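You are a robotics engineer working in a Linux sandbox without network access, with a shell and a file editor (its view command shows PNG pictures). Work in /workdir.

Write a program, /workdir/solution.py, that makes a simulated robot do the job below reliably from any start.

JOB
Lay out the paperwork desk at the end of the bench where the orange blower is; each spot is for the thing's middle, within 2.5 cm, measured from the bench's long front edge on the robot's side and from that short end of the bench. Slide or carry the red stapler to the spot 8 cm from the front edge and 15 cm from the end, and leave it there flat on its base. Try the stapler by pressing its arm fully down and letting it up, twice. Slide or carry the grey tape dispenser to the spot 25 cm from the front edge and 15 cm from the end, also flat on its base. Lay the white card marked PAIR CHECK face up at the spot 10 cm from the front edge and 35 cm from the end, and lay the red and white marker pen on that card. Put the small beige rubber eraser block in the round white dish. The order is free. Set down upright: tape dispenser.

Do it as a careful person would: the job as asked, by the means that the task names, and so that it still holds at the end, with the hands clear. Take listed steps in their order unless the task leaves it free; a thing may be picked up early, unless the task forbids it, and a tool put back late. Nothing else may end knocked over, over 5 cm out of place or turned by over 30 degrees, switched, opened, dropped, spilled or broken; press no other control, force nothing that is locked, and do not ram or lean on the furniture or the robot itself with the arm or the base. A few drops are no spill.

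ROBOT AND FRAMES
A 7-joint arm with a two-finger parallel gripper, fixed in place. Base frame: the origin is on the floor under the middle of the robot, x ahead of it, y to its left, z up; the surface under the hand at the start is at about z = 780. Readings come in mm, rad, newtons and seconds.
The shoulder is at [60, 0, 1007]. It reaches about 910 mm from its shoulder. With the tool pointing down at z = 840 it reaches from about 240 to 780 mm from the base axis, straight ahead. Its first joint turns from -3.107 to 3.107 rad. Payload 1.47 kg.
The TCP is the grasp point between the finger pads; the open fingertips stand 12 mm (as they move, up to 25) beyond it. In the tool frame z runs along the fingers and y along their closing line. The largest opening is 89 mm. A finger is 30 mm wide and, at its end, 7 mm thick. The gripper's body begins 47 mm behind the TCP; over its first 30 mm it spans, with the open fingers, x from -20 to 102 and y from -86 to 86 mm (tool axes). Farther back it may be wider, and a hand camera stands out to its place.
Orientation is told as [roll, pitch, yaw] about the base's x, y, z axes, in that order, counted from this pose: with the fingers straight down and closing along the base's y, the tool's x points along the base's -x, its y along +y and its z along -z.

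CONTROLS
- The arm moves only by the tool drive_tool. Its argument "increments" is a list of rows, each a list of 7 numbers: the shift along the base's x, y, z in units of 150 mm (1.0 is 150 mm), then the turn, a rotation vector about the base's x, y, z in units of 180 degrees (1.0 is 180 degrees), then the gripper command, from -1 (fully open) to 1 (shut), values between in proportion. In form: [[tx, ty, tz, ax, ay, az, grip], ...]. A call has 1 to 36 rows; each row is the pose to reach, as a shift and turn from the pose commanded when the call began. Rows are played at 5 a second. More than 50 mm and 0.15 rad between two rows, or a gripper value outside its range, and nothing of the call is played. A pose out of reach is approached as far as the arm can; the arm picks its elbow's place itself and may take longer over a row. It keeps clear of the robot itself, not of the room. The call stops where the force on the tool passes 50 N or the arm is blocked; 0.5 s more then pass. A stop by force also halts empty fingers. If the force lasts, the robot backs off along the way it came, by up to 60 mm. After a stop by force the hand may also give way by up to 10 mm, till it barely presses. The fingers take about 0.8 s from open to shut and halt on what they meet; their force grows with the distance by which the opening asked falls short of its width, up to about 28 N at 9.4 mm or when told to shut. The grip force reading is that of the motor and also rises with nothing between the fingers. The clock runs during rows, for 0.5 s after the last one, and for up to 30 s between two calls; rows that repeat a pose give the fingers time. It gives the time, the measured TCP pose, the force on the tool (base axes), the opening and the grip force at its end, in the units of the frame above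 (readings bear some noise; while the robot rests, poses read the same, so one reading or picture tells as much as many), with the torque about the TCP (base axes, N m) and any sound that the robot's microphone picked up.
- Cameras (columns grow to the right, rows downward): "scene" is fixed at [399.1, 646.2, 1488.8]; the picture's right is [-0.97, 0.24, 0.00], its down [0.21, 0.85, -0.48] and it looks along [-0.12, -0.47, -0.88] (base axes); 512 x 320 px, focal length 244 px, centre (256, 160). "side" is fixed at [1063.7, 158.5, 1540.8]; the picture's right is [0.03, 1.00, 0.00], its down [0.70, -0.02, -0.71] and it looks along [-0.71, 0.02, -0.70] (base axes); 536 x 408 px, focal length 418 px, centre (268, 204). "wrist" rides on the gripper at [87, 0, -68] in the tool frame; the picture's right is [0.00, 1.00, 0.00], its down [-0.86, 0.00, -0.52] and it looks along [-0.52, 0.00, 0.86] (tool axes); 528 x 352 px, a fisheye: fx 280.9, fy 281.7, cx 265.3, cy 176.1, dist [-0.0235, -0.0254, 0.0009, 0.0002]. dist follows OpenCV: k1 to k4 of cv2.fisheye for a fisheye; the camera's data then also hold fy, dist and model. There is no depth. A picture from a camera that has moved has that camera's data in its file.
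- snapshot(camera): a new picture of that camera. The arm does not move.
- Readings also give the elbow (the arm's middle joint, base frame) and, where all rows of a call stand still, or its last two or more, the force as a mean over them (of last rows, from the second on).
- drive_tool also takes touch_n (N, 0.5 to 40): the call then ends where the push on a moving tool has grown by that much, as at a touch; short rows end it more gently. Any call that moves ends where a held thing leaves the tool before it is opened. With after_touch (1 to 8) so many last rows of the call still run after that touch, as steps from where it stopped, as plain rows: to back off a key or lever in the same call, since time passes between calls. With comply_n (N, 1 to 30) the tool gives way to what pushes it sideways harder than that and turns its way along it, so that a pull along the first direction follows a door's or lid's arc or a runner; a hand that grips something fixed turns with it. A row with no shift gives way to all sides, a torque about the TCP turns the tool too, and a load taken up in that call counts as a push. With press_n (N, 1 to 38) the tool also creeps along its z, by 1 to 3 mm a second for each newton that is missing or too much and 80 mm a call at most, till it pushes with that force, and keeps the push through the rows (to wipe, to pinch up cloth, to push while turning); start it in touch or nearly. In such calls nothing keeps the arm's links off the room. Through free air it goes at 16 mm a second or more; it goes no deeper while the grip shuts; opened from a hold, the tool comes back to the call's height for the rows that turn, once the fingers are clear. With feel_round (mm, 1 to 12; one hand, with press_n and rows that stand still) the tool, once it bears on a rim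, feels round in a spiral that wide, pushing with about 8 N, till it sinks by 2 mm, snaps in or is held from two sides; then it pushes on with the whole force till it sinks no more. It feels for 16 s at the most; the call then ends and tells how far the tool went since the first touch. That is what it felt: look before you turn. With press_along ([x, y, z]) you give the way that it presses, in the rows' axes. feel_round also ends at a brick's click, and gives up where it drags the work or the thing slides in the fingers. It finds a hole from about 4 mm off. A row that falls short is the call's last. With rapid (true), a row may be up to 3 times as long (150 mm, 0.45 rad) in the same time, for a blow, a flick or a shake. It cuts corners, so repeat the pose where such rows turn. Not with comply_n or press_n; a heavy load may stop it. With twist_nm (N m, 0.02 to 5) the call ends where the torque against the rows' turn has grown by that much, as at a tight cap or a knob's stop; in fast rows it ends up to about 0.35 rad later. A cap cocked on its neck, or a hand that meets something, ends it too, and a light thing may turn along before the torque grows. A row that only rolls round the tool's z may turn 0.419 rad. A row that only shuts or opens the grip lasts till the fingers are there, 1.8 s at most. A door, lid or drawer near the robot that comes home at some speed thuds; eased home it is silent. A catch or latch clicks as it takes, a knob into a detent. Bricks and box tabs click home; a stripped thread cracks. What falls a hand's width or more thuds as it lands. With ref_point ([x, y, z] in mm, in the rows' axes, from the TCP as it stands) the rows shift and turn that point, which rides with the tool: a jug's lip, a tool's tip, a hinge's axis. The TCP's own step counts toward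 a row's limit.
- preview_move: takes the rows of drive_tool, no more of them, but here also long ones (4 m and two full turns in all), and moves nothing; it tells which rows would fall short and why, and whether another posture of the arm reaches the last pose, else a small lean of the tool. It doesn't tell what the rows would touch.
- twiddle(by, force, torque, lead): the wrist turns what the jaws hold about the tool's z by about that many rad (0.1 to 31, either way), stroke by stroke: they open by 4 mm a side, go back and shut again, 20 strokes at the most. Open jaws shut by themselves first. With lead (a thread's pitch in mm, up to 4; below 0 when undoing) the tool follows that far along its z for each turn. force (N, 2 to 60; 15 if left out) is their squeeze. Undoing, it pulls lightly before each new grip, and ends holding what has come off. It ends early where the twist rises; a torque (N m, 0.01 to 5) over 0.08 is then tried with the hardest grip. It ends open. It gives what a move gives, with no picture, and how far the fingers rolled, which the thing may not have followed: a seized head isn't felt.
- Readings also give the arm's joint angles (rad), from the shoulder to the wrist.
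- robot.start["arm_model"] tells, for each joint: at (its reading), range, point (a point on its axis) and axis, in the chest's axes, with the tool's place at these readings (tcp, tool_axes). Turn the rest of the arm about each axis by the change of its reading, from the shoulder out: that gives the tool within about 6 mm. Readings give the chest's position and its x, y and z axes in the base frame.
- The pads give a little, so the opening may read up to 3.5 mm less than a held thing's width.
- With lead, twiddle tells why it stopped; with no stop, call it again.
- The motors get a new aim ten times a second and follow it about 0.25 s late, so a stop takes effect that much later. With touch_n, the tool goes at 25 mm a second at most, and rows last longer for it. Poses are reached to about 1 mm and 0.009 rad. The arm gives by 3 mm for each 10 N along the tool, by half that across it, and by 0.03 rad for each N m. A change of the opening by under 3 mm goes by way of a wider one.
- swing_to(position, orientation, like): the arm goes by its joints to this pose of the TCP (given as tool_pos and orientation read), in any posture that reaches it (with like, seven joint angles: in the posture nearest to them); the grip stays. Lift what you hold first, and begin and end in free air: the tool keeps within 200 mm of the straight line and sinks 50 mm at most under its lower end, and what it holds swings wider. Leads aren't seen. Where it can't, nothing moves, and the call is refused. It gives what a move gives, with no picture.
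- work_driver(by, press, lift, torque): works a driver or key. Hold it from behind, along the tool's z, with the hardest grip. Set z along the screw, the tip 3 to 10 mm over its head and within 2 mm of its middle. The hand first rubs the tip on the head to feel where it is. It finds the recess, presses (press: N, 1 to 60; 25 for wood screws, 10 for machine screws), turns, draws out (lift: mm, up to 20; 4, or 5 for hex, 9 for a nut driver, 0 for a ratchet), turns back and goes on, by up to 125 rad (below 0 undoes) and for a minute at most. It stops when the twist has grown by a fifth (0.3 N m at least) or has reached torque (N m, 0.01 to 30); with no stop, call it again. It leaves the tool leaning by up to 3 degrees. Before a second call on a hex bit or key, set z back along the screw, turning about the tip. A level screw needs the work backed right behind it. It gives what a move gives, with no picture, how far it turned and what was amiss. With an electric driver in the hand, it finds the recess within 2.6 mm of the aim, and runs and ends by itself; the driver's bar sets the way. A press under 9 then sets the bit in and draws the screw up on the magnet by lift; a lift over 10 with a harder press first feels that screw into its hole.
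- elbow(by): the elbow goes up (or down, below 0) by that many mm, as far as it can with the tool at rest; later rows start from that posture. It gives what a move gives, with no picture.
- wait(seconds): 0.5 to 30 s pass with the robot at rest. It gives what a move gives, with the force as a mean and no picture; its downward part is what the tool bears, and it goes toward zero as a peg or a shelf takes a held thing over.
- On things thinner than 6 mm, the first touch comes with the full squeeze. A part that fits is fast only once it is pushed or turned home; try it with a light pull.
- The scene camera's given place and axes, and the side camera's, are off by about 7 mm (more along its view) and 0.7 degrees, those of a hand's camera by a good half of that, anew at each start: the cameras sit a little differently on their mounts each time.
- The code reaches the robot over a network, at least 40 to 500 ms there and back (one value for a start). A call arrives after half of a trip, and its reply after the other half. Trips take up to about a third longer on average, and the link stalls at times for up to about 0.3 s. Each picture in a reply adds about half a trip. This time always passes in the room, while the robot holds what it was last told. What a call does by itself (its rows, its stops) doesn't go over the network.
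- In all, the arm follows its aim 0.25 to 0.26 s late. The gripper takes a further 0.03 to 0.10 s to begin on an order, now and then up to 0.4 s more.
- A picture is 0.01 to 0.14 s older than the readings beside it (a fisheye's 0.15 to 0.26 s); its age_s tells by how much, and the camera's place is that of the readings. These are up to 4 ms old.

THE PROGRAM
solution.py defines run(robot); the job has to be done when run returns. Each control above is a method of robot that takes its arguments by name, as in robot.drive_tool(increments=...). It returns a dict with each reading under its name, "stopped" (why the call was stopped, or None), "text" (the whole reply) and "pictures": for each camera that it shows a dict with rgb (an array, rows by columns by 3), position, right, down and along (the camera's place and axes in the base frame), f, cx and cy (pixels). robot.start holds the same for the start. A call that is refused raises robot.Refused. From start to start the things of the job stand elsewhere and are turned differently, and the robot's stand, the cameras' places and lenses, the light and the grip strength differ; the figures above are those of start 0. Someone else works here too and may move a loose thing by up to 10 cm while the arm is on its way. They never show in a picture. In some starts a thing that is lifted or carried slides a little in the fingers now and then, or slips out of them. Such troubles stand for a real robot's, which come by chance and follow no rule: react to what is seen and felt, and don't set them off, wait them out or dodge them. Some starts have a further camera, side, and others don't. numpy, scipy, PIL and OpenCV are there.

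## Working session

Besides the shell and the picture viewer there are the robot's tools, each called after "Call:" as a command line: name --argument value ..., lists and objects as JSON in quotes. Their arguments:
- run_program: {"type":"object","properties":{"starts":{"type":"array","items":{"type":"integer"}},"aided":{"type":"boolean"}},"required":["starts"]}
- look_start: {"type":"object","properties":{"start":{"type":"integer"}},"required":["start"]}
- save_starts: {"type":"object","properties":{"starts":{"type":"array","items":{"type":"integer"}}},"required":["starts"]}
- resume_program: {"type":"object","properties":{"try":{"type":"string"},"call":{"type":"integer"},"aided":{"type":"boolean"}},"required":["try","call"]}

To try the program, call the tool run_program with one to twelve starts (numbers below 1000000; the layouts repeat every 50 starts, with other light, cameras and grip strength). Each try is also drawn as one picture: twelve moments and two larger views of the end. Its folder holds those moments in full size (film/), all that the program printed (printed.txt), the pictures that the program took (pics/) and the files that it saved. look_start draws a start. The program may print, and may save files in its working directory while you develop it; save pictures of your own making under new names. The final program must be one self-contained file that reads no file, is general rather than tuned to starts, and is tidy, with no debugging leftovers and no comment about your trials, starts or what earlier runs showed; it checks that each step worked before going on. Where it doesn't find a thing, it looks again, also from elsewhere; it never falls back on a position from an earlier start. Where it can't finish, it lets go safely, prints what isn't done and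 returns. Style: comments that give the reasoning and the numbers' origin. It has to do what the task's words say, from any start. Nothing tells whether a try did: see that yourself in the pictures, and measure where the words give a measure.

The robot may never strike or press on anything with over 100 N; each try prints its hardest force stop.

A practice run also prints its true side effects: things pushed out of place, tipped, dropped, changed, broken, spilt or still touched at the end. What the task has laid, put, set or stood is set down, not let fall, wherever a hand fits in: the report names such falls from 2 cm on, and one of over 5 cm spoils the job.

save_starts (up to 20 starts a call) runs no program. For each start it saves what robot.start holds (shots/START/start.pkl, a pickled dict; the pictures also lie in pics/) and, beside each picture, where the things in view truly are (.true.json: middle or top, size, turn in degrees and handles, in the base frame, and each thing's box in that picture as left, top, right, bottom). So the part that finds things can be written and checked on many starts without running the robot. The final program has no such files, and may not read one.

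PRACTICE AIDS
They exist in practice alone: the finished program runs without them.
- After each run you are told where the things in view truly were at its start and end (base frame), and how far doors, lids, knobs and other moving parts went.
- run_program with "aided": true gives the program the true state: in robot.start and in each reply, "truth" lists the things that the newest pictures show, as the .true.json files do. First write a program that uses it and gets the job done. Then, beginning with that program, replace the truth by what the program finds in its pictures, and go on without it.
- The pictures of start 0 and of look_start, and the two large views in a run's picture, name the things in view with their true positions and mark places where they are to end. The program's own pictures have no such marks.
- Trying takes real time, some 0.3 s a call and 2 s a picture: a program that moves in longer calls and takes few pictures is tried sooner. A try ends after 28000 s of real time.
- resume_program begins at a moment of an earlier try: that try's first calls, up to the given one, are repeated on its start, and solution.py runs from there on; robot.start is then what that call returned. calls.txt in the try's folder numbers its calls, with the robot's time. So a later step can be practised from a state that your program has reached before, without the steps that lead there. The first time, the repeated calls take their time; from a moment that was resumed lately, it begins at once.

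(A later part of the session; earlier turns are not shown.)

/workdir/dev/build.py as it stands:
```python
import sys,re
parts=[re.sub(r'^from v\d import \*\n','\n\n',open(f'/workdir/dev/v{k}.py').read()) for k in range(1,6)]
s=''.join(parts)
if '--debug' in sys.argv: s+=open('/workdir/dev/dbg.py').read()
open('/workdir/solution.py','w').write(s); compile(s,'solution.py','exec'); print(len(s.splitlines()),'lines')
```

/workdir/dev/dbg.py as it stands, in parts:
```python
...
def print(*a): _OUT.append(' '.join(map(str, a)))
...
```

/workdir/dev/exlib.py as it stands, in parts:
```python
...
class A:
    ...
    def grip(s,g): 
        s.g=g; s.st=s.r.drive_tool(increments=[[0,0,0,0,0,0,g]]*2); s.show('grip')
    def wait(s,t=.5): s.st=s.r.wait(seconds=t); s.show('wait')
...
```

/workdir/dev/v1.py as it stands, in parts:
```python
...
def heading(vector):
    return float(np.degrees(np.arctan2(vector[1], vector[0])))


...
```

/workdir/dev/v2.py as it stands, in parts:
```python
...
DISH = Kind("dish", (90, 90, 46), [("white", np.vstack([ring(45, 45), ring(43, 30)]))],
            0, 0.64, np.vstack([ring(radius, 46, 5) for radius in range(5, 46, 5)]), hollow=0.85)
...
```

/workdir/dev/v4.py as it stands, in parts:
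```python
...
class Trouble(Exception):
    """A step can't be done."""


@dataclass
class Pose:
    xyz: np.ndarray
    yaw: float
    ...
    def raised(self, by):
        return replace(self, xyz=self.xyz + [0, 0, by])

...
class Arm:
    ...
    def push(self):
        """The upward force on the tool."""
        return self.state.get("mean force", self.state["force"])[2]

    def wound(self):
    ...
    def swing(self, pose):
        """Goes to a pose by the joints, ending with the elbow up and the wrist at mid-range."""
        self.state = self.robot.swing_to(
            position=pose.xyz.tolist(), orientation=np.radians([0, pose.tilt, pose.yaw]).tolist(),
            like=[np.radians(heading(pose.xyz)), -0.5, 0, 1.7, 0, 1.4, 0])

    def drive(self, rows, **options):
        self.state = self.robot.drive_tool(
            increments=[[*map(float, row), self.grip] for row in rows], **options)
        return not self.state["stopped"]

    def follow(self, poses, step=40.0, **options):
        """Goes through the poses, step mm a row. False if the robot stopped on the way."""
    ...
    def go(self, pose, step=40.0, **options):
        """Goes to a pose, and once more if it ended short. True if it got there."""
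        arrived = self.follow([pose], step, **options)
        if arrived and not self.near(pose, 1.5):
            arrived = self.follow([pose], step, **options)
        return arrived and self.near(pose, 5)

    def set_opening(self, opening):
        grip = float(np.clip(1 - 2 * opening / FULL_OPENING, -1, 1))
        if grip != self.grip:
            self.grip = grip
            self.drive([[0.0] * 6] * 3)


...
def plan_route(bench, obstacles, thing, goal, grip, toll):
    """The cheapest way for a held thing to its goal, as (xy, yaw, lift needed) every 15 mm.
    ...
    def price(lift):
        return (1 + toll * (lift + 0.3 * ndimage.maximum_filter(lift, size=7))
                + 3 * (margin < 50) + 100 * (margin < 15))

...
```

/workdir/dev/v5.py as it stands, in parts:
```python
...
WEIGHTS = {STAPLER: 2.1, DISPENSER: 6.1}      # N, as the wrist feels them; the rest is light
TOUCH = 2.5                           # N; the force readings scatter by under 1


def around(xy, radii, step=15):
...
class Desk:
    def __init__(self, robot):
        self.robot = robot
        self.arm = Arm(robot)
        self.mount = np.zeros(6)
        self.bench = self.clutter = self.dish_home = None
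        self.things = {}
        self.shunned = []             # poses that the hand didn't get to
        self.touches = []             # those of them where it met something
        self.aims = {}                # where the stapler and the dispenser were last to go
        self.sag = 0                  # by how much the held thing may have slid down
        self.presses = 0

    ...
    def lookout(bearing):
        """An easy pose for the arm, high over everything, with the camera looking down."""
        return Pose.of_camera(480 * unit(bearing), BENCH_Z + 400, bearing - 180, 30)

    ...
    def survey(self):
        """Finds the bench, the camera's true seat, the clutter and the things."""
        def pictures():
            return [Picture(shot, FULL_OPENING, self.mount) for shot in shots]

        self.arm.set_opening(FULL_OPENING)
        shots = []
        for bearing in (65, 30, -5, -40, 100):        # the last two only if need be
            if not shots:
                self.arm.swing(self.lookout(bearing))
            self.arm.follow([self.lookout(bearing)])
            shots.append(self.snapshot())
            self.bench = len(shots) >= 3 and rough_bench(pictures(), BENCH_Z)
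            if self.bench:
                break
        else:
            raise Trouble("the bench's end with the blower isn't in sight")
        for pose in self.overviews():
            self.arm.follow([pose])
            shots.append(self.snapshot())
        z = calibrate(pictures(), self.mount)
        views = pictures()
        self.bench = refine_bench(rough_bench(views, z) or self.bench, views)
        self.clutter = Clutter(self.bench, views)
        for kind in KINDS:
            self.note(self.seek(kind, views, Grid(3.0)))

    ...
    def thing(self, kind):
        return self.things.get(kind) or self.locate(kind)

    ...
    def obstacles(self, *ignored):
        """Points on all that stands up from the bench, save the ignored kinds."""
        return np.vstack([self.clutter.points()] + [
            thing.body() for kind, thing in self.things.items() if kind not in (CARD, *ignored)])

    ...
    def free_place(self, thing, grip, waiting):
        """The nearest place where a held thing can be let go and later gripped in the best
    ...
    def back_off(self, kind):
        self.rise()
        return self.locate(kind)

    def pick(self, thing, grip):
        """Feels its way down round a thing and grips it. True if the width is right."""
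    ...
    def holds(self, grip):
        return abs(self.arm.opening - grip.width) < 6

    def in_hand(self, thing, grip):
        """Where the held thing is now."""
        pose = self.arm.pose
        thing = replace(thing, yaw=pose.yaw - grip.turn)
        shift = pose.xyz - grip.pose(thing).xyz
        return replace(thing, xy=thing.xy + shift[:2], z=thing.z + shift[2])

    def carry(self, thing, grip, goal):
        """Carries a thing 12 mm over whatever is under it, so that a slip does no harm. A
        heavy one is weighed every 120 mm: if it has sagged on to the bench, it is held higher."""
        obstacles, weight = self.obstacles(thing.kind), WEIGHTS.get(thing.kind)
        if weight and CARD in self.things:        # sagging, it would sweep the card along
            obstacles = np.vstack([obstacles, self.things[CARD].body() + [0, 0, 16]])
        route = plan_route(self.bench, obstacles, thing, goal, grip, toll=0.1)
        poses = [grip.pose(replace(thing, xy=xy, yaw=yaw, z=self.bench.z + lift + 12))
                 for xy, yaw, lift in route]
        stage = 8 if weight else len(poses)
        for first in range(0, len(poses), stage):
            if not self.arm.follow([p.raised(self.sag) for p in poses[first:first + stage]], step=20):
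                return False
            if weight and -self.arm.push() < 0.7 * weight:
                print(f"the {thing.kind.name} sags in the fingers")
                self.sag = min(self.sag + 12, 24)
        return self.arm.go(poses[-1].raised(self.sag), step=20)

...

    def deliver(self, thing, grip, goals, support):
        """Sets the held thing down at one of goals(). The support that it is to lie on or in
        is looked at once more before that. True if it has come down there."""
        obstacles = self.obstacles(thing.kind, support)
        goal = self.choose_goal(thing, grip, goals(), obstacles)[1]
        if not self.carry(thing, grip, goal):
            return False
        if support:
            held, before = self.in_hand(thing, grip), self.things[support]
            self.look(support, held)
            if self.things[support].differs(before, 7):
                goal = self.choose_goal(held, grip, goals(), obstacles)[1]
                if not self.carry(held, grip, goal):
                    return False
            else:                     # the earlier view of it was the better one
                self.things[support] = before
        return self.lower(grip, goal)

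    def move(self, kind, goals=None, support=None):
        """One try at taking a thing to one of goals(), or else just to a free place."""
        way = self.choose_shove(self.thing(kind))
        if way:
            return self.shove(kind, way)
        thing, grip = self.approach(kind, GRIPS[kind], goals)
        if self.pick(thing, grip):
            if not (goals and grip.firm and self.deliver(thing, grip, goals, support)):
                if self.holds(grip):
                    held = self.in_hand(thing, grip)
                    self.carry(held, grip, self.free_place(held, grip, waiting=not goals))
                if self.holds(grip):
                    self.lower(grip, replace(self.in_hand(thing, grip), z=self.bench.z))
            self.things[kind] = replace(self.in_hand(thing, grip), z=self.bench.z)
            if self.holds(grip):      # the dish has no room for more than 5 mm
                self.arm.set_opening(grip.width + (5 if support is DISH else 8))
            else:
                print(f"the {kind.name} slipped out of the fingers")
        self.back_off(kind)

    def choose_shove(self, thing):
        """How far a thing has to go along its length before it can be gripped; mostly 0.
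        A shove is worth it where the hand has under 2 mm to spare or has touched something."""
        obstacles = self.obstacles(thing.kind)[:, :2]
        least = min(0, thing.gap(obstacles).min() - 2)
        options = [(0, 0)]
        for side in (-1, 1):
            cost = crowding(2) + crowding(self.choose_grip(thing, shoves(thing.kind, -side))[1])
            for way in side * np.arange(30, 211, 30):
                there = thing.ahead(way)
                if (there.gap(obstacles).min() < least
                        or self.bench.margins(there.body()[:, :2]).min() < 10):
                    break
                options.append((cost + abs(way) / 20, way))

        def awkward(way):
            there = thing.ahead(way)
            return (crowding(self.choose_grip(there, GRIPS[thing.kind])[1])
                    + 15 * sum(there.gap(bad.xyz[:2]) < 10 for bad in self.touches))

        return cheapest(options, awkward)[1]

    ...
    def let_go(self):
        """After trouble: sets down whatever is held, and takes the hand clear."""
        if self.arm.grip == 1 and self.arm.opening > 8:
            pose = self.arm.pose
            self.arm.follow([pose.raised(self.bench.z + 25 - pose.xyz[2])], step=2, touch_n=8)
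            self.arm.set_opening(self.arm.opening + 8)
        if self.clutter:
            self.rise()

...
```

View /workdir/view/a.png

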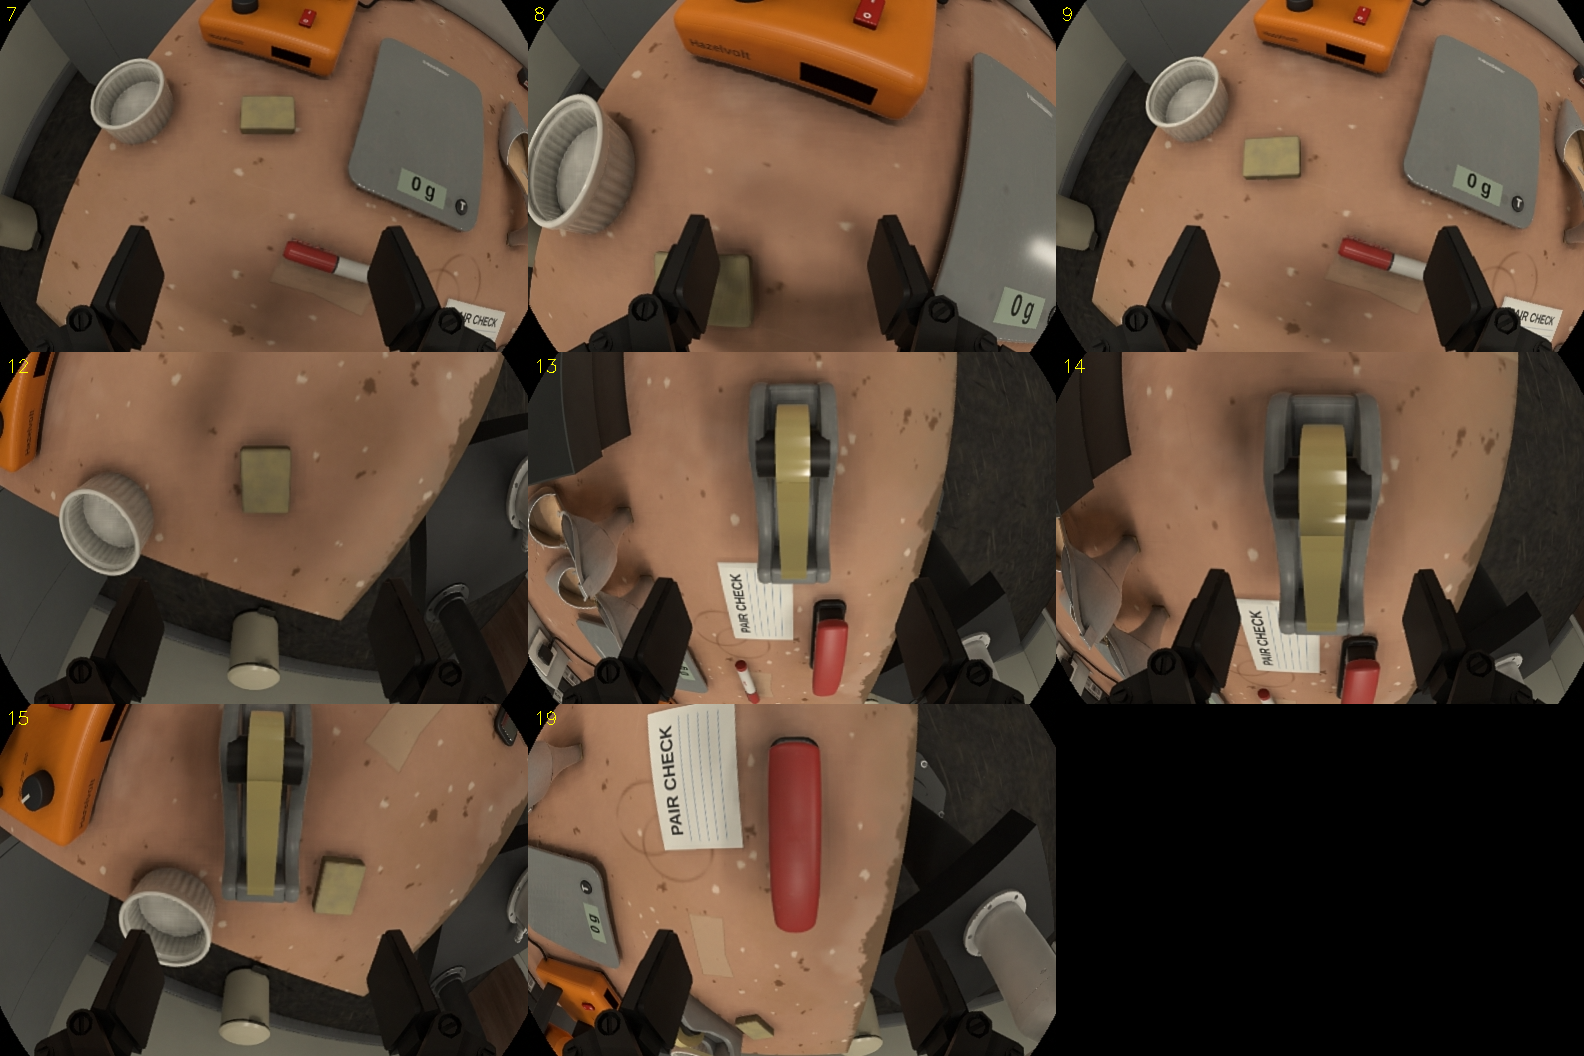

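View /workdir/view/b.png

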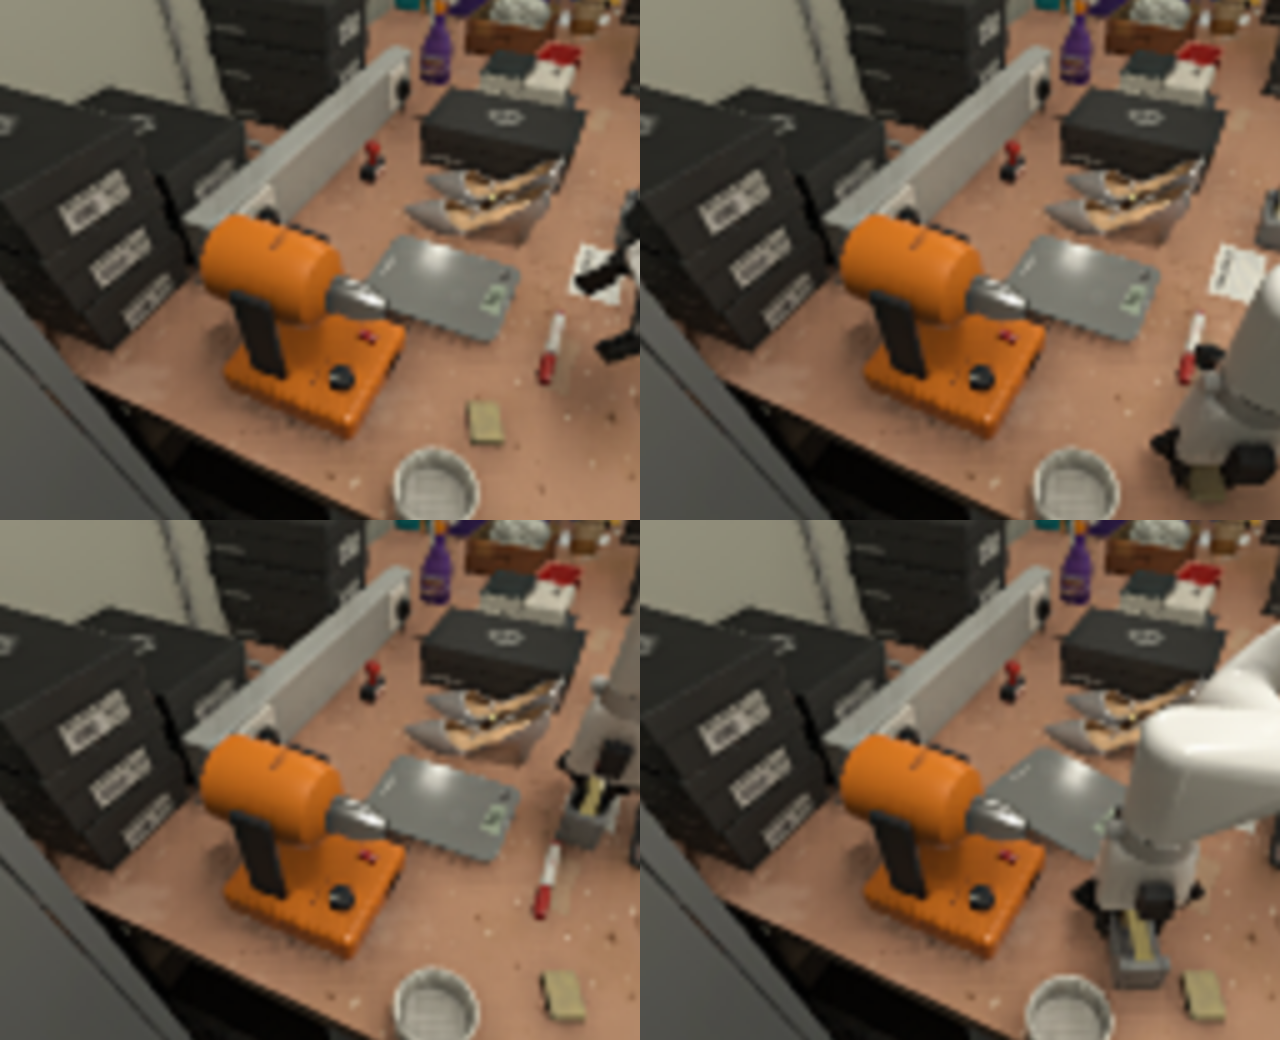

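```bash
cd /workdir; grep -l "sags\|slipped" runs/*/dbg.txt; ls -d runs/0{1,2,3}*_start* | wc -l; grep -n "sags" -B5 -A9 runs/033_start407/dbg.txt | cut -c1-150; grep -n "the pen on" -A100 runs/033_start407/dbg.txt | grep "fit.*stapler\|about" | head
```

```text
runs/010_start20/dbg.txt
runs/016_start176/dbg.txt
runs/020_start119/dbg.txt
runs/020_start62/dbg.txt
runs/021_start59/dbg.txt
runs/028_start410/dbg.txt
runs/032_start303/dbg.txt
runs/033_start407/dbg.txt
runs/033_start408/dbg.txt
65
68-   approach ('stapler', 'x=0 tips=5 width=36 opening=50 cost=0 turn=-540 tilt=0 y=0 firm=1', 'clear', 99.0)
69-      #59 t158 drive r25 uv[602, 33] h30.0 rpy[0, 0, 135] w49.7 F[-0.14, -0.26, 0.05] j3 1.9 {'touch_n': 2.5}  
70-      #60 t160 drive r3 uv[602, 33] h30.3 rpy[0, 0, 135] w35.9 F[-0.01, 1.3, 1.5] j3 1.9   
71-      #61 t164 drive r13 uv[491, 50] h41.9 rpy[0, 0, 135] w35.9 F[-0.2, 0.12, -2.24] j3 1.5   
72-      #62 t168 drive r18 uv[321, 50] h41.1 rpy[0, 0, 135] w34.8 F[1.04, -0.51, 0.52] j3 1.4   
73:the stapler sags in the fingers
74-      #63 t172 drive r15 uv[170, 68] h53.9 rpy[0, 0, 135] w35.7 F[0.29, -0.85, 0.2] j3 1.6   
75:the stapler sags in the fingers
76-      #64 t173 drive r4 uv[150, 81] h64.9 rpy[0, 0, 135] w35.7 F[-0.13, 0.24, -2.16] j3 1.6   
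77-      #65 t175 drive r3 uv[150, 80] h65.4 rpy[0, 0, 135] w35.7 F[-0.17, -0.39, -2.4] j3 1.6   
78-      #66 t178 drive r30 uv[150, 80] h54.0 rpy[0, 0, 135] w35.7 F[1.0, 0.7, -2.4] j3 1.7 {'touch_n': 4.1} TOUCH 
79-      #67 t179 drive r3 uv[150, 80] h54.0 rpy[0, 0, 135] w44.2 F[-0.16, -0.09, -0.23] j3 1.7   
80-      #68 t181 drive r7 uv[150, 80] h159.5 rpy[0, 0, 135] w44.2 F[-0.05, -0.51, 0.36] j3 1.3   
81-      #69 t183 drive r3 uv[150, 80] h159.4 rpy[0, 0, 135] w88.5 F[-0.14, 0.24, 0.06] j3 1.3   
82-    fit[16] stapler [173, 79] yaw-44 s1.00 err [-0.4 -1.1] -0 z16
83-about to stand the stapler on its spot
84-   arrange ([150, 80], -45, 'dish', [64, 321], 'home', [64, 321], 'gap', 177)
165:about to lay the pen on the card
188-    fit[38] stapler [190, 31] yaw-56 s0.99 err [-0.3 -1.3] -0 z16
194-about to stand the stapler on its spot
198-    fit[42] stapler [189, 32] yaw-56 s1.00 err [0.1 0.1] -0 z16
202-    fit[43] stapler [189, 32] yaw-57 s0.97 err [0.1 0. ] -1 z16
212-    fit[44] stapler [151, 80] yaw-45 s1.00 err [-0.1  0.2] -0 z16
217-    fit[47] stapler [151, 80] yaw-45 s1.00 err [-0.2 -0.5] 0 z16
```

```bash
cd /workdir; for f in $(grep -l "sags\|slipped" runs/*/dbg.txt | grep -v 033_); do echo == $f; grep "sags\|slipped" -B3 -A2 $f | cut -c1-130 | head -14; done | head -150
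```

```text
== runs/010_start20/dbg.txt
   free_place ('marker pen', [323, 197])
      #125 t266 drive r7 uv[323, 197] h41.3 rpy[0, 0, 128] w0.0 F[-0.53, 0.29, 1.42] j3 -0.8   
      #126 t268 drive r3 uv[323, 198] h41.2 rpy[0, 0, 128] w0.0 F[-0.89, 0.39, 4.12] j3 -0.8   
the marker pen slipped out of the fingers
      #127 t268 drive r7 uv[325, 200] h61.0 rpy[-1, 0, 128] w0.0 F[0.9, 0.3, 1.1] j3 -0.9  STOP stopped in row 3: the held thing l
      #128 t270 drive r3 uv[323, 197] h57.4 rpy[0, 0, 128] w88.7 F[-0.05, 0.02, 0.01] j3 -0.9   
== runs/016_start176/dbg.txt
      #83 t225 drive r8 uv[91, 78] h45.3 rpy[0, 24, 135] w18.6 F[0.25, -0.27, 0.14] j3 1.9   
      #84 t226 drive r3 uv[90, 81] h46.2 rpy[0, 24, 135] w18.6 F[0.1, -0.47, -0.16] j3 1.9   
      #85 t230 drive r14 uv[90, 82] h32.1 rpy[0, 24, 135] w18.6 F[-1.43, 2.72, 2.53] j3 2.0 {'touch_n': 4.1} TOUCH 
the stapler slipped out of the fingers
      #86 t232 drive r8 uv[33, 82] h159.0 rpy[0, 24, 135] w18.6 F[0.09, -0.38, -1.86] j3 1.9   
      #87 t234 drive r3 uv[33, 82] h159.3 rpy[0, 24, 135] w88.8 F[0.06, 0.11, -0.37] j3 1.9   
== runs/020_start119/dbg.txt
      #90 t197 drive r3 uv[695, 70] h28.7 rpy[0, 0, 135] w50.3 F[0.28, -0.42, -0.04] j3 -0.2 {'touch_n': 2.5}  
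      #91 t198 drive r3 uv[695, 70] h29.0 rpy[0, 0, 135] w37.1 F[0.33, 0.36, 0.45] j3 -0.2   
      #92 t203 drive r16 uv[548, 73] h43.6 rpy[0, 0, 135] w35.3 F[0.14, -0.43, 0.16] j3 -0.1   
the stapler sags in the fingers
      #93 t207 drive r17 uv[378, 71] h50.5 rpy[0, 0, 135] w35.3 F[-0.09, -0.19, -2.2] j3 0.1   
      #94 t211 drive r16 uv[231, 72] h55.6 rpy[0, 0, 135] w35.3 F[-0.76, 0.49, -2.53] j3 0.4   
== runs/020_start62/dbg.txt
      #41 t102 drive r12 uv[688, 211] h86.4 rpy[0, 12, 135] w33.5 F[-0.09, -0.16, -0.02] j3 -0.2 {'touch_n': 2.5}  
      #42 t104 drive r3 uv[688, 212] h86.7 rpy[0, 12, 135] w18.6 F[1.77, 0.22, -0.36] j3 -0.2   
      #43 t107 drive r14 uv[568, 196] h114.9 rpy[0, 12, 135] w0.2 F[-0.2, 0.9, 0.5] j3 -0.2  STOP stopped in row 12: the held thin
the tape dispenser slipped out of the fingers
      #44 t108 drive r4 uv[559, 195] h162.2 rpy[0, 12, 135] w0.2 F[0.0, -0.07, 0.5] j3 -0.2   
      #45 t110 drive r3 uv[559, 195] h161.3 rpy[0, 12, 135] w88.7 F[-0.03, -0.07, -0.15] j3 -0.2   
== runs/021_start59/dbg.txt
      #54 t130 drive r11 uv[544, 125] h63.8 rpy[0, 0, 136] w58.0 F[-0.19, -0.2, -6.37] j3 0.2   
      #55 t133 drive r12 uv[439, 60] h45.5 rpy[0, 0, 135] w58.0 F[-0.42, 0.26, -6.09] j3 0.3   
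      #56 t138 drive r19 uv[323, 85] h48.2 rpy[0, 0, 172] w58.0 F[0.12, 0.1, 0.0] j3 0.4   
the tape dispenser sags in the fingers
      #57 t141 drive r12 uv[245, 162] h56.4 rpy[0, 0, -175] w58.0 F[-0.01, 0.55, -5.87] j3 0.5   
      #58 t144 drive r10 uv[159, 245] h57.8 rpy[0, 0, -175] w58.0 F[-0.17, -0.14, -6.0] j3 0.6   
== runs/028_start410/dbg.txt
      #141 t329 drive r13 uv[350, 230] h28.0 rpy[0, 0, 135] w33.8 F[0.2, -0.09, 0.06] j3 0.3 {'touch_n': 2.5}  
      #142 t330 drive r3 uv[350, 230] h28.1 rpy[0, 0, 135] w16.5 F[0.07, 0.17, 0.15] j3 0.3   
      #143 t334 drive r14 uv[353, 127] h38.2 rpy[0, 0, 133] w0.0 F[-0.3, 0.6, -0.8] j3 0.3  STOP stopped in row 12: the held thing
the marker pen slipped out of the fingers
      #144 t336 drive r7 uv[354, 128] h160.1 rpy[0, 0, 133] w0.0 F[-0.41, 0.13, 0.34] j3 0.3   
      #145 t338 drive r3 uv[354, 128] h159.9 rpy[0, 0, 133] w88.7 F[-0.1, 0.09, 0.1] j3 0.3   
== runs/032_start303/dbg.txt
      #147 t331 drive r3 uv[351, 231] h28.3 rpy[0, 0, 135] w33.7 F[-0.06, -0.27, -0.15] j3 0.2 {'touch_n': 2.5}  
      #148 t333 drive r3 uv[351, 231] h27.9 rpy[0, 0, 135] w16.4 F[-0.12, -0.12, -0.22] j3 0.2   
      #149 t335 drive r14 uv[351, 168] h40.9 rpy[0, 0, 134] w0.0 F[-0.3, 0.1, -0.2] j3 0.2  STOP stopped in row 9: the held thing 
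the marker pen slipped out of the fingers
      #150 t337 drive r7 uv[351, 170] h159.0 rpy[0, 0, 134] w0.0 F[-0.34, -0.17, 0.36] j3 0.2   
      #151 t339 drive r3 uv[351, 170] h159.1 rpy[0, 0, 135] w89.0 F[-0.13, -0.02, 0.16] j3 0.2   
```

```bash
cd /workdir
sed -n 95,190p runs/033_start407/dbg.txt | grep -v "^      #" | cut -c1-120; cat > solution.py <<'E'
import numpy as np
def run(robot):
    def show(o): print(o['clock'], o['tool_pos'], o['gripper_width'], o['force'], o.get('mean force'), o['stopped'])
    show(robot.start)
    o = robot.drive_tool(increments=[[0,0,14/150,0,0,0,1]]*4); show(o)
    d = np.array([-0.62,0.78,0])
    for k in range(4):
        o = robot.drive_tool(increments=[[*(d*5*i/150),0,0,0,1] for i in list(range(1,13))+[12,12]], touch_n=3.5); show(o)
        if o['stopped']: break
    o = robot.wait(seconds=0.5); show(o)
E
```

```text
    fit[19] stapler [150, 80] yaw-45 s1.00 err [-0.7 -1.1] -0 z16
about to press the stapler twice
    fit[20] stapler [152, 80] yaw-46 s1.00 err [ 0.5 -2.2] -1 z16
    fit[21] stapler [176, 29] yaw144 s1.00 err [-10.7   7.2] -160 z16
    fit[22] stapler [189, 30] yaw-57 s0.99 err [-0.6 -1.5] -1 z16
    fit[23] stapler [190, 30] yaw-57 s0.97 err [-0.1 -1.9] -1 z16
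    fit[24] stapler [189, 29] yaw-58 s0.97 err [-1.  -1.9] -2 z16
   approach ('stapler', 'x=-41 tips=57 width=0 opening=0 cost=0 turn=-450 tilt=0 y=0 firm=1', 'clear', 79.8)
    fit[25] stapler [190, 30] yaw-57 s0.98 err [-0.6 -2. ] -1 z16
about to lay the card on its spot
    fit[26] card [446, 169] yaw135 s1.00 err [-0.6 -1. ] -0 z1
    fit[27] card [446, 169] yaw135 s1.00 err [-0.4 -1.2] -0 z1
   approach ('card', 'x=0 tips=2 width=0 opening=0 cost=0 turn=-285 tilt=0 y=0 firm=1', 'clear', 27.3)
    fit[28] card [386, 106] yaw137 s1.00 err [ 0.1 -1.2] -0 z1
about to lay the card on its spot
    fit[29] card [385, 105] yaw137 s1.00 err [-0.4 -1.1] -0 z1
    fit[30] card [386, 105] yaw136 s0.99 err [ 0.1 -1.9] -1 z1
   approach ('card', 'x=0 tips=2 width=0 opening=0 cost=0 turn=-285 tilt=0 y=0 firm=1', 'clear', 56.8)
    fit[31] card [349, 101] yaw137 s0.98 err [-0.4 -1.4] -0 z1
about to lay the pen on the card
   choose_shove ('marker pen', 0)
    fit[32] marker pen [350, 231] yaw-45 s0.82 err [-0.1  0.8] -0 z9
    fit[33] marker pen [349, 231] yaw-45 s0.73 err [-0.8  1.3] 0 z9
   approach ('marker pen', 'x=0 tips=2 width=16 opening=34 cost=0 turn=-540 tilt=0 y=0 firm=1', 'clear', 22.1)
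    fit[34] card [348, 101] yaw137 s0.69 err [-1.  -0.9] -0 z1
    fit[35] marker pen [347, 100] yaw-43 s0.64 err [-2.1  1.2] -0 z11
    fit[36] marker pen [349, 100] yaw-44 s0.75 err [-0.4  0. ] -1 z11
    fit[37] card [349, 101] yaw137 s0.91 err [-0.  -1.2] -0 z1
    fit[38] stapler [190, 31] yaw-56 s0.99 err [-0.3 -1.3] -0 z16
    fit[39] tape dispenser [150, 251] yaw-35 s0.84 err [-0.2 -0.7] 0 z36
```

Call:
resume_program --try "033_start408" --call 51

```text
start 408: the program ran to its end; ended at 122 s after 4 calls; force stops 0; side effects: tape dispenser is still touched; picture: runs/034_start408/film.png
truly, at the start (base frame, mm): stapler middle [387.0, 108.0, 796.0], turned -45.0 degrees; bench end top [290.0, 304.0, 780.0], turned -45.0 degrees; stapler arm middle [388.0, 107.0, 821.0], turned to -0.0 degrees (shut 0.0, open 9.0); tape dispenser middle [571.0, -19.0, 816.0], turned -45.0 degrees; check card middle [488.0, 120.0, 781.0], turned -45.0 degrees; marker pen middle [380.0, 281.0, 789.0], turned 138.0 degrees; crepe eraser middle [366.0, 456.0, 788.0], turned 157.0 degrees; dip dish top [234.0, 527.0, 788.0], turned -137.0 degrees; parcel scale tare button middle [519.0, 279.0, 799.0], slid to -0.0 (shut 0.0, open 2.0); ankle strap middle [643.0, 202.0, 843.0]; parcel scale middle [541.0, 379.0, 789.0], turned -45.0 degrees; left party shoe middle [669.0, 266.0, 834.0], turned -41.0 degrees; silver right shoe ankle chain middle [686.0, 188.0, 827.0], turned to 0.0 degrees (shut -70.0, open 70.0); blower switch middle [445.0, 530.0, 836.0], turned to -12.0 degrees (shut -12.0, open 12.0); ankle strap middle [705.0, 135.0, 841.0]; blower head middle [479.0, 621.0, 945.0], turned to -0.0 degrees (shut -30.0, open 25.0)
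truly, at the end (base frame, mm): stapler middle [387.0, 108.0, 796.0], turned -45.0 degrees; bench end top [290.0, 304.0, 780.0], turned -45.0 degrees; stapler arm middle [388.0, 107.0, 821.0], turned to -0.0 degrees (shut 0.0, open 9.0); tape dispenser middle [528.0, 38.0, 818.0], turned -45.0 degrees; check card middle [488.0, 121.0, 782.0], turned -45.0 degrees; marker pen middle [380.0, 281.0, 789.0], turned 138.0 degrees; crepe eraser middle [211.0, 376.0, 788.0], turned 159.0 degrees; dip dish top [234.0, 527.0, 788.0], turned -137.0 degrees; ankle strap middle [705.0, 135.0, 841.0]; ankle strap middle [643.0, 202.0, 843.0]; silver right shoe ankle chain middle [686.0, 188.0, 827.0], turned to 0.0 degrees (shut -70.0, open 70.0); silver left shoe ankle chain middle [663.0, 212.0, 827.0], turned to 0.0 degrees (shut -70.0, open 70.0); right party shoe middle [740.0, 196.0, 834.0], turned -48.0 degrees; left party shoe middle [669.0, 266.0, 834.0], turned -41.0 degrees; parcel scale tare button middle [519.0, 279.0, 799.0], slid to -0.0 (shut 0.0, open 2.0); shoe box middle [866.0, 96.0, 822.0], turned -44.0 degrees
truly, parts that move: stapler arm turns from 0 (shut) to 9 (open) degrees: -0 at the start, -0 to -0 on the way, -0 at the end; parcel scale tare button slides from 0 (shut) to 2 (open) mm: -0 at the start, -0 to -0 on the way, -0 at the end; silver right shoe ankle chain turns from -70 (shut) to 70 (open) degrees: 0 at the start, 0 to 0 on the way, 0 at the end; blower switch turns from -12 (shut) to 12 (open) degrees: -12 at the start, -12 to -12 on the way, -12 at the end; blower head turns from -30 (shut) to 25 (open) degrees: -0 at the start, -0 to -0 on the way, -0 at the end; heat dial turns from -45 (shut) to 45 (open) degrees: -45 at the start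, -45 to -45 on the way, -45 at the end; silver left shoe ankle chain turns from -70 (shut) to 70 (open) degrees: 0 at the start, 0 to 0 on the way, 0 at the end
115.0 [571.9, -20.2, 814.7] 58.1 [-3.8, -0.1, 1.5] [-0.63, -0.14, 0.64] None
116.4 [573.0, -20.4, 828.5] 58.1 [0.8, -0.6, -6.3] [-0.04, 0.21, -6.01] None
119.7 [536.2, 27.0, 828.6] 58.1 [0.1, -0.5, -5.6] [0.29, 0.25, -5.74] None
121.1 [529.6, 35.1, 828.6] 59.5 [-0.2, 0.8, 0.2] None stopped in row 4: the force on the tool changed by as much as was asked; the commanded pose now lies on the row's line, as far along as the tool got
122.1 [529.9, 35.5, 828.8] 57.8 [2.9, 0.5, 0.6] [2.13, 1.23, 1.15] None
```

```bash
cd /workdir/dev; for i in 1 2 3 4 5; do cp v$i.py v${i}_d.py; done; python - <<'E'
import re
def sub(f, a, b):
    s=open(f).read(); assert s.count(a)==1, (f, a[:60], s.count(a)); open(f,'w').write(s.replace(a,b))
sub('v4.py','''    """A step can't be done."""
''','''    """A step can't be done."""


class Slip(Trouble):
    """A thing has slid in the fingers, or out of them."""
''')
sub('v4.py','''        """The upward force on the tool."""
        return self.state.get("mean force", self.state["force"])[2]
''','''        """The upward force on the tool, as a mean at rest: one reading may be 1 N off."""
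        if self.state.get("mean force") is None:
            self.state = self.robot.wait(seconds=0.5)
        return self.state["mean force"][2]

    def laden(self):
        """Whether anything is between the shut fingers; the pen, at 16 mm, is the thinnest."""
        return self.grip == 1 and self.opening > 8
''')
sub('v4.py','''        """Goes to a pose by the joints, ending with the elbow up and the wrist at mid-range."""
        self.state = self.robot.swing_to(
            position=pose.xyz.tolist(), orientation=np.radians([0, pose.tilt, pose.yaw]).tolist(),
            like=[np.radians(heading(pose.xyz)), -0.5, 0, 1.7, 0, 1.4, 0])
''','''        """Goes to a pose by the joints, ending with the elbow up and the wrist at mid-range.
        Where the robot finds no such way, the straight one has to do."""
        try:
            self.state = self.robot.swing_to(
                position=pose.xyz.tolist(),
                orientation=np.radians([0, pose.tilt, pose.yaw]).tolist(),
                like=[np.radians(heading(pose.xyz)), -0.5, 0, 1.7, 0, 1.4, 0])
        except self.robot.Refused:
            self.follow([pose])
''')
sub('v4.py','''                + 3 * (margin < 50) + 100 * (margin < 15))''','''                + np.interp(margin, (15, 30, 50, 65), (200, 20, 3, 0)))''')
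sub('v5.py','''TOUCH = 2.5                           # N; the force readings scatter by under 1
''','''TOUCH = 2.5                           # N; the force readings scatter by under 1
BUMP = 4.0                            # N; more than grazing a loose thing takes
''')
sub('v5.py','''        self.sag = 0                  # by how much the held thing may have slid down
''','')
sub('v5.py','''        self.sag = 0
''','')
s=open('v5.py').read()
a=s.index('    def carry(self'); b=s.index('    def deliver(')
s=s[:a]+'''    def check_hold(self, thing, grip):
        """A thing that slides down changes the opening, or lands and so stops weighing.
        Held by one end, it may trail anyway."""
        weight = WEIGHTS.get(thing.kind, 0) * grip.firm
        if not self.holds(grip) or weight and -self.arm.push() < 0.6 * weight:
            raise Slip(f"the {thing.kind.name} has slipped")

    def carry(self, thing, grip, goal):
        """Carries a thing 12 mm over the bench, or 7 mm over what it can't go round, so that
        a slip does no harm. The hold is checked every 60 mm. True if it got there."""
        route = plan_route(self.bench, self.obstacles(thing.kind), thing, goal, grip, toll=0.5)
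        poses = [grip.pose(replace(thing, xy=xy, yaw=yaw, z=self.bench.z + max(12, lift + 7)))
                 for xy, yaw, lift in route]
        going = self.arm.follow(poses[:1], step=20)   # taking up its weight is no bump
        self.check_hold(thing, grip)
        for first in range(1, len(poses), 4):
            going = going and self.arm.follow(poses[first:first + 4], step=10, touch_n=BUMP)
            self.check_hold(thing, grip)
        return going and self.arm.go(poses[-1], step=10, touch_n=BUMP)

    def lower(self, grip, goal):
        """Lowers the held thing till its weight is taken, or 5 mm past the goal's level.
        True if it got within 9 mm of that level."""
        pose = grip.pose(goal)
        self.arm.follow([pose.raised(-5)], step=1.5, touch_n=WEIGHTS.get(goal.kind, 0) + 2)
        return self.arm.pose.xyz[2] < pose.xyz[2] + 9

'''+s[b:]
a=s.index('        if self.pick(thing, grip):'); b=s.index('    def choose_shove(')
s=s[:a]+'''        if self.pick(thing, grip):
            delivered = False
            try:
                delivered = goals and grip.firm and self.deliver(thing, grip, goals, support)
                if not delivered:
                    held = self.in_hand(thing, grip)
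                    self.carry(held, grip, self.free_place(held, grip, waiting=not goals))
            except Slip as slip:      # it is set down here, and gripped anew at the next try
                print(slip)
            self.things[kind] = replace(self.in_hand(thing, grip), z=self.bench.z)
            if self.arm.laden() and not delivered:
                self.lower(grip, self.things[kind])
            if self.arm.laden():      # the dish has no room for more than 5 mm
                self.arm.set_opening(self.arm.opening + (5 if support is DISH else 8))
        self.back_off(kind)

'''+s[b:]
s=s.replace('''        if self.arm.grip == 1 and self.arm.opening > 8:
''','''        if self.arm.laden():
''')
s=s.replace('''            if not shots:
                self.arm.swing(self.lookout(bearing))
            self.arm.follow([self.lookout(bearing)])
''','''            if shots:
                self.arm.follow([self.lookout(bearing)])
            else:
                self.arm.swing(self.lookout(bearing))
''')
open('v5.py','w').write(s)
E
grep -n "sag" v*.py | grep -v "_[a-z]*.py"; python build.py --debug
```

```text
1781 lines
```

```bash
cd /workdir/dev; python - <<'E'
def sub(f, a, b):
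    s=open(f).read(); assert s.count(a)==1, (f, a[:60], s.count(a)); open(f,'w').write(s.replace(a,b))
sub('v5.py','''            if shots:
                self.arm.follow([self.lookout(bearing)])
            else:
                self.arm.swing(self.lookout(bearing))
''','''            if not shots:
                self.arm.swing(self.lookout(bearing))
            self.arm.follow([self.lookout(bearing)])
''')
E
python build.py --debug
```

```text
1780 lines
```

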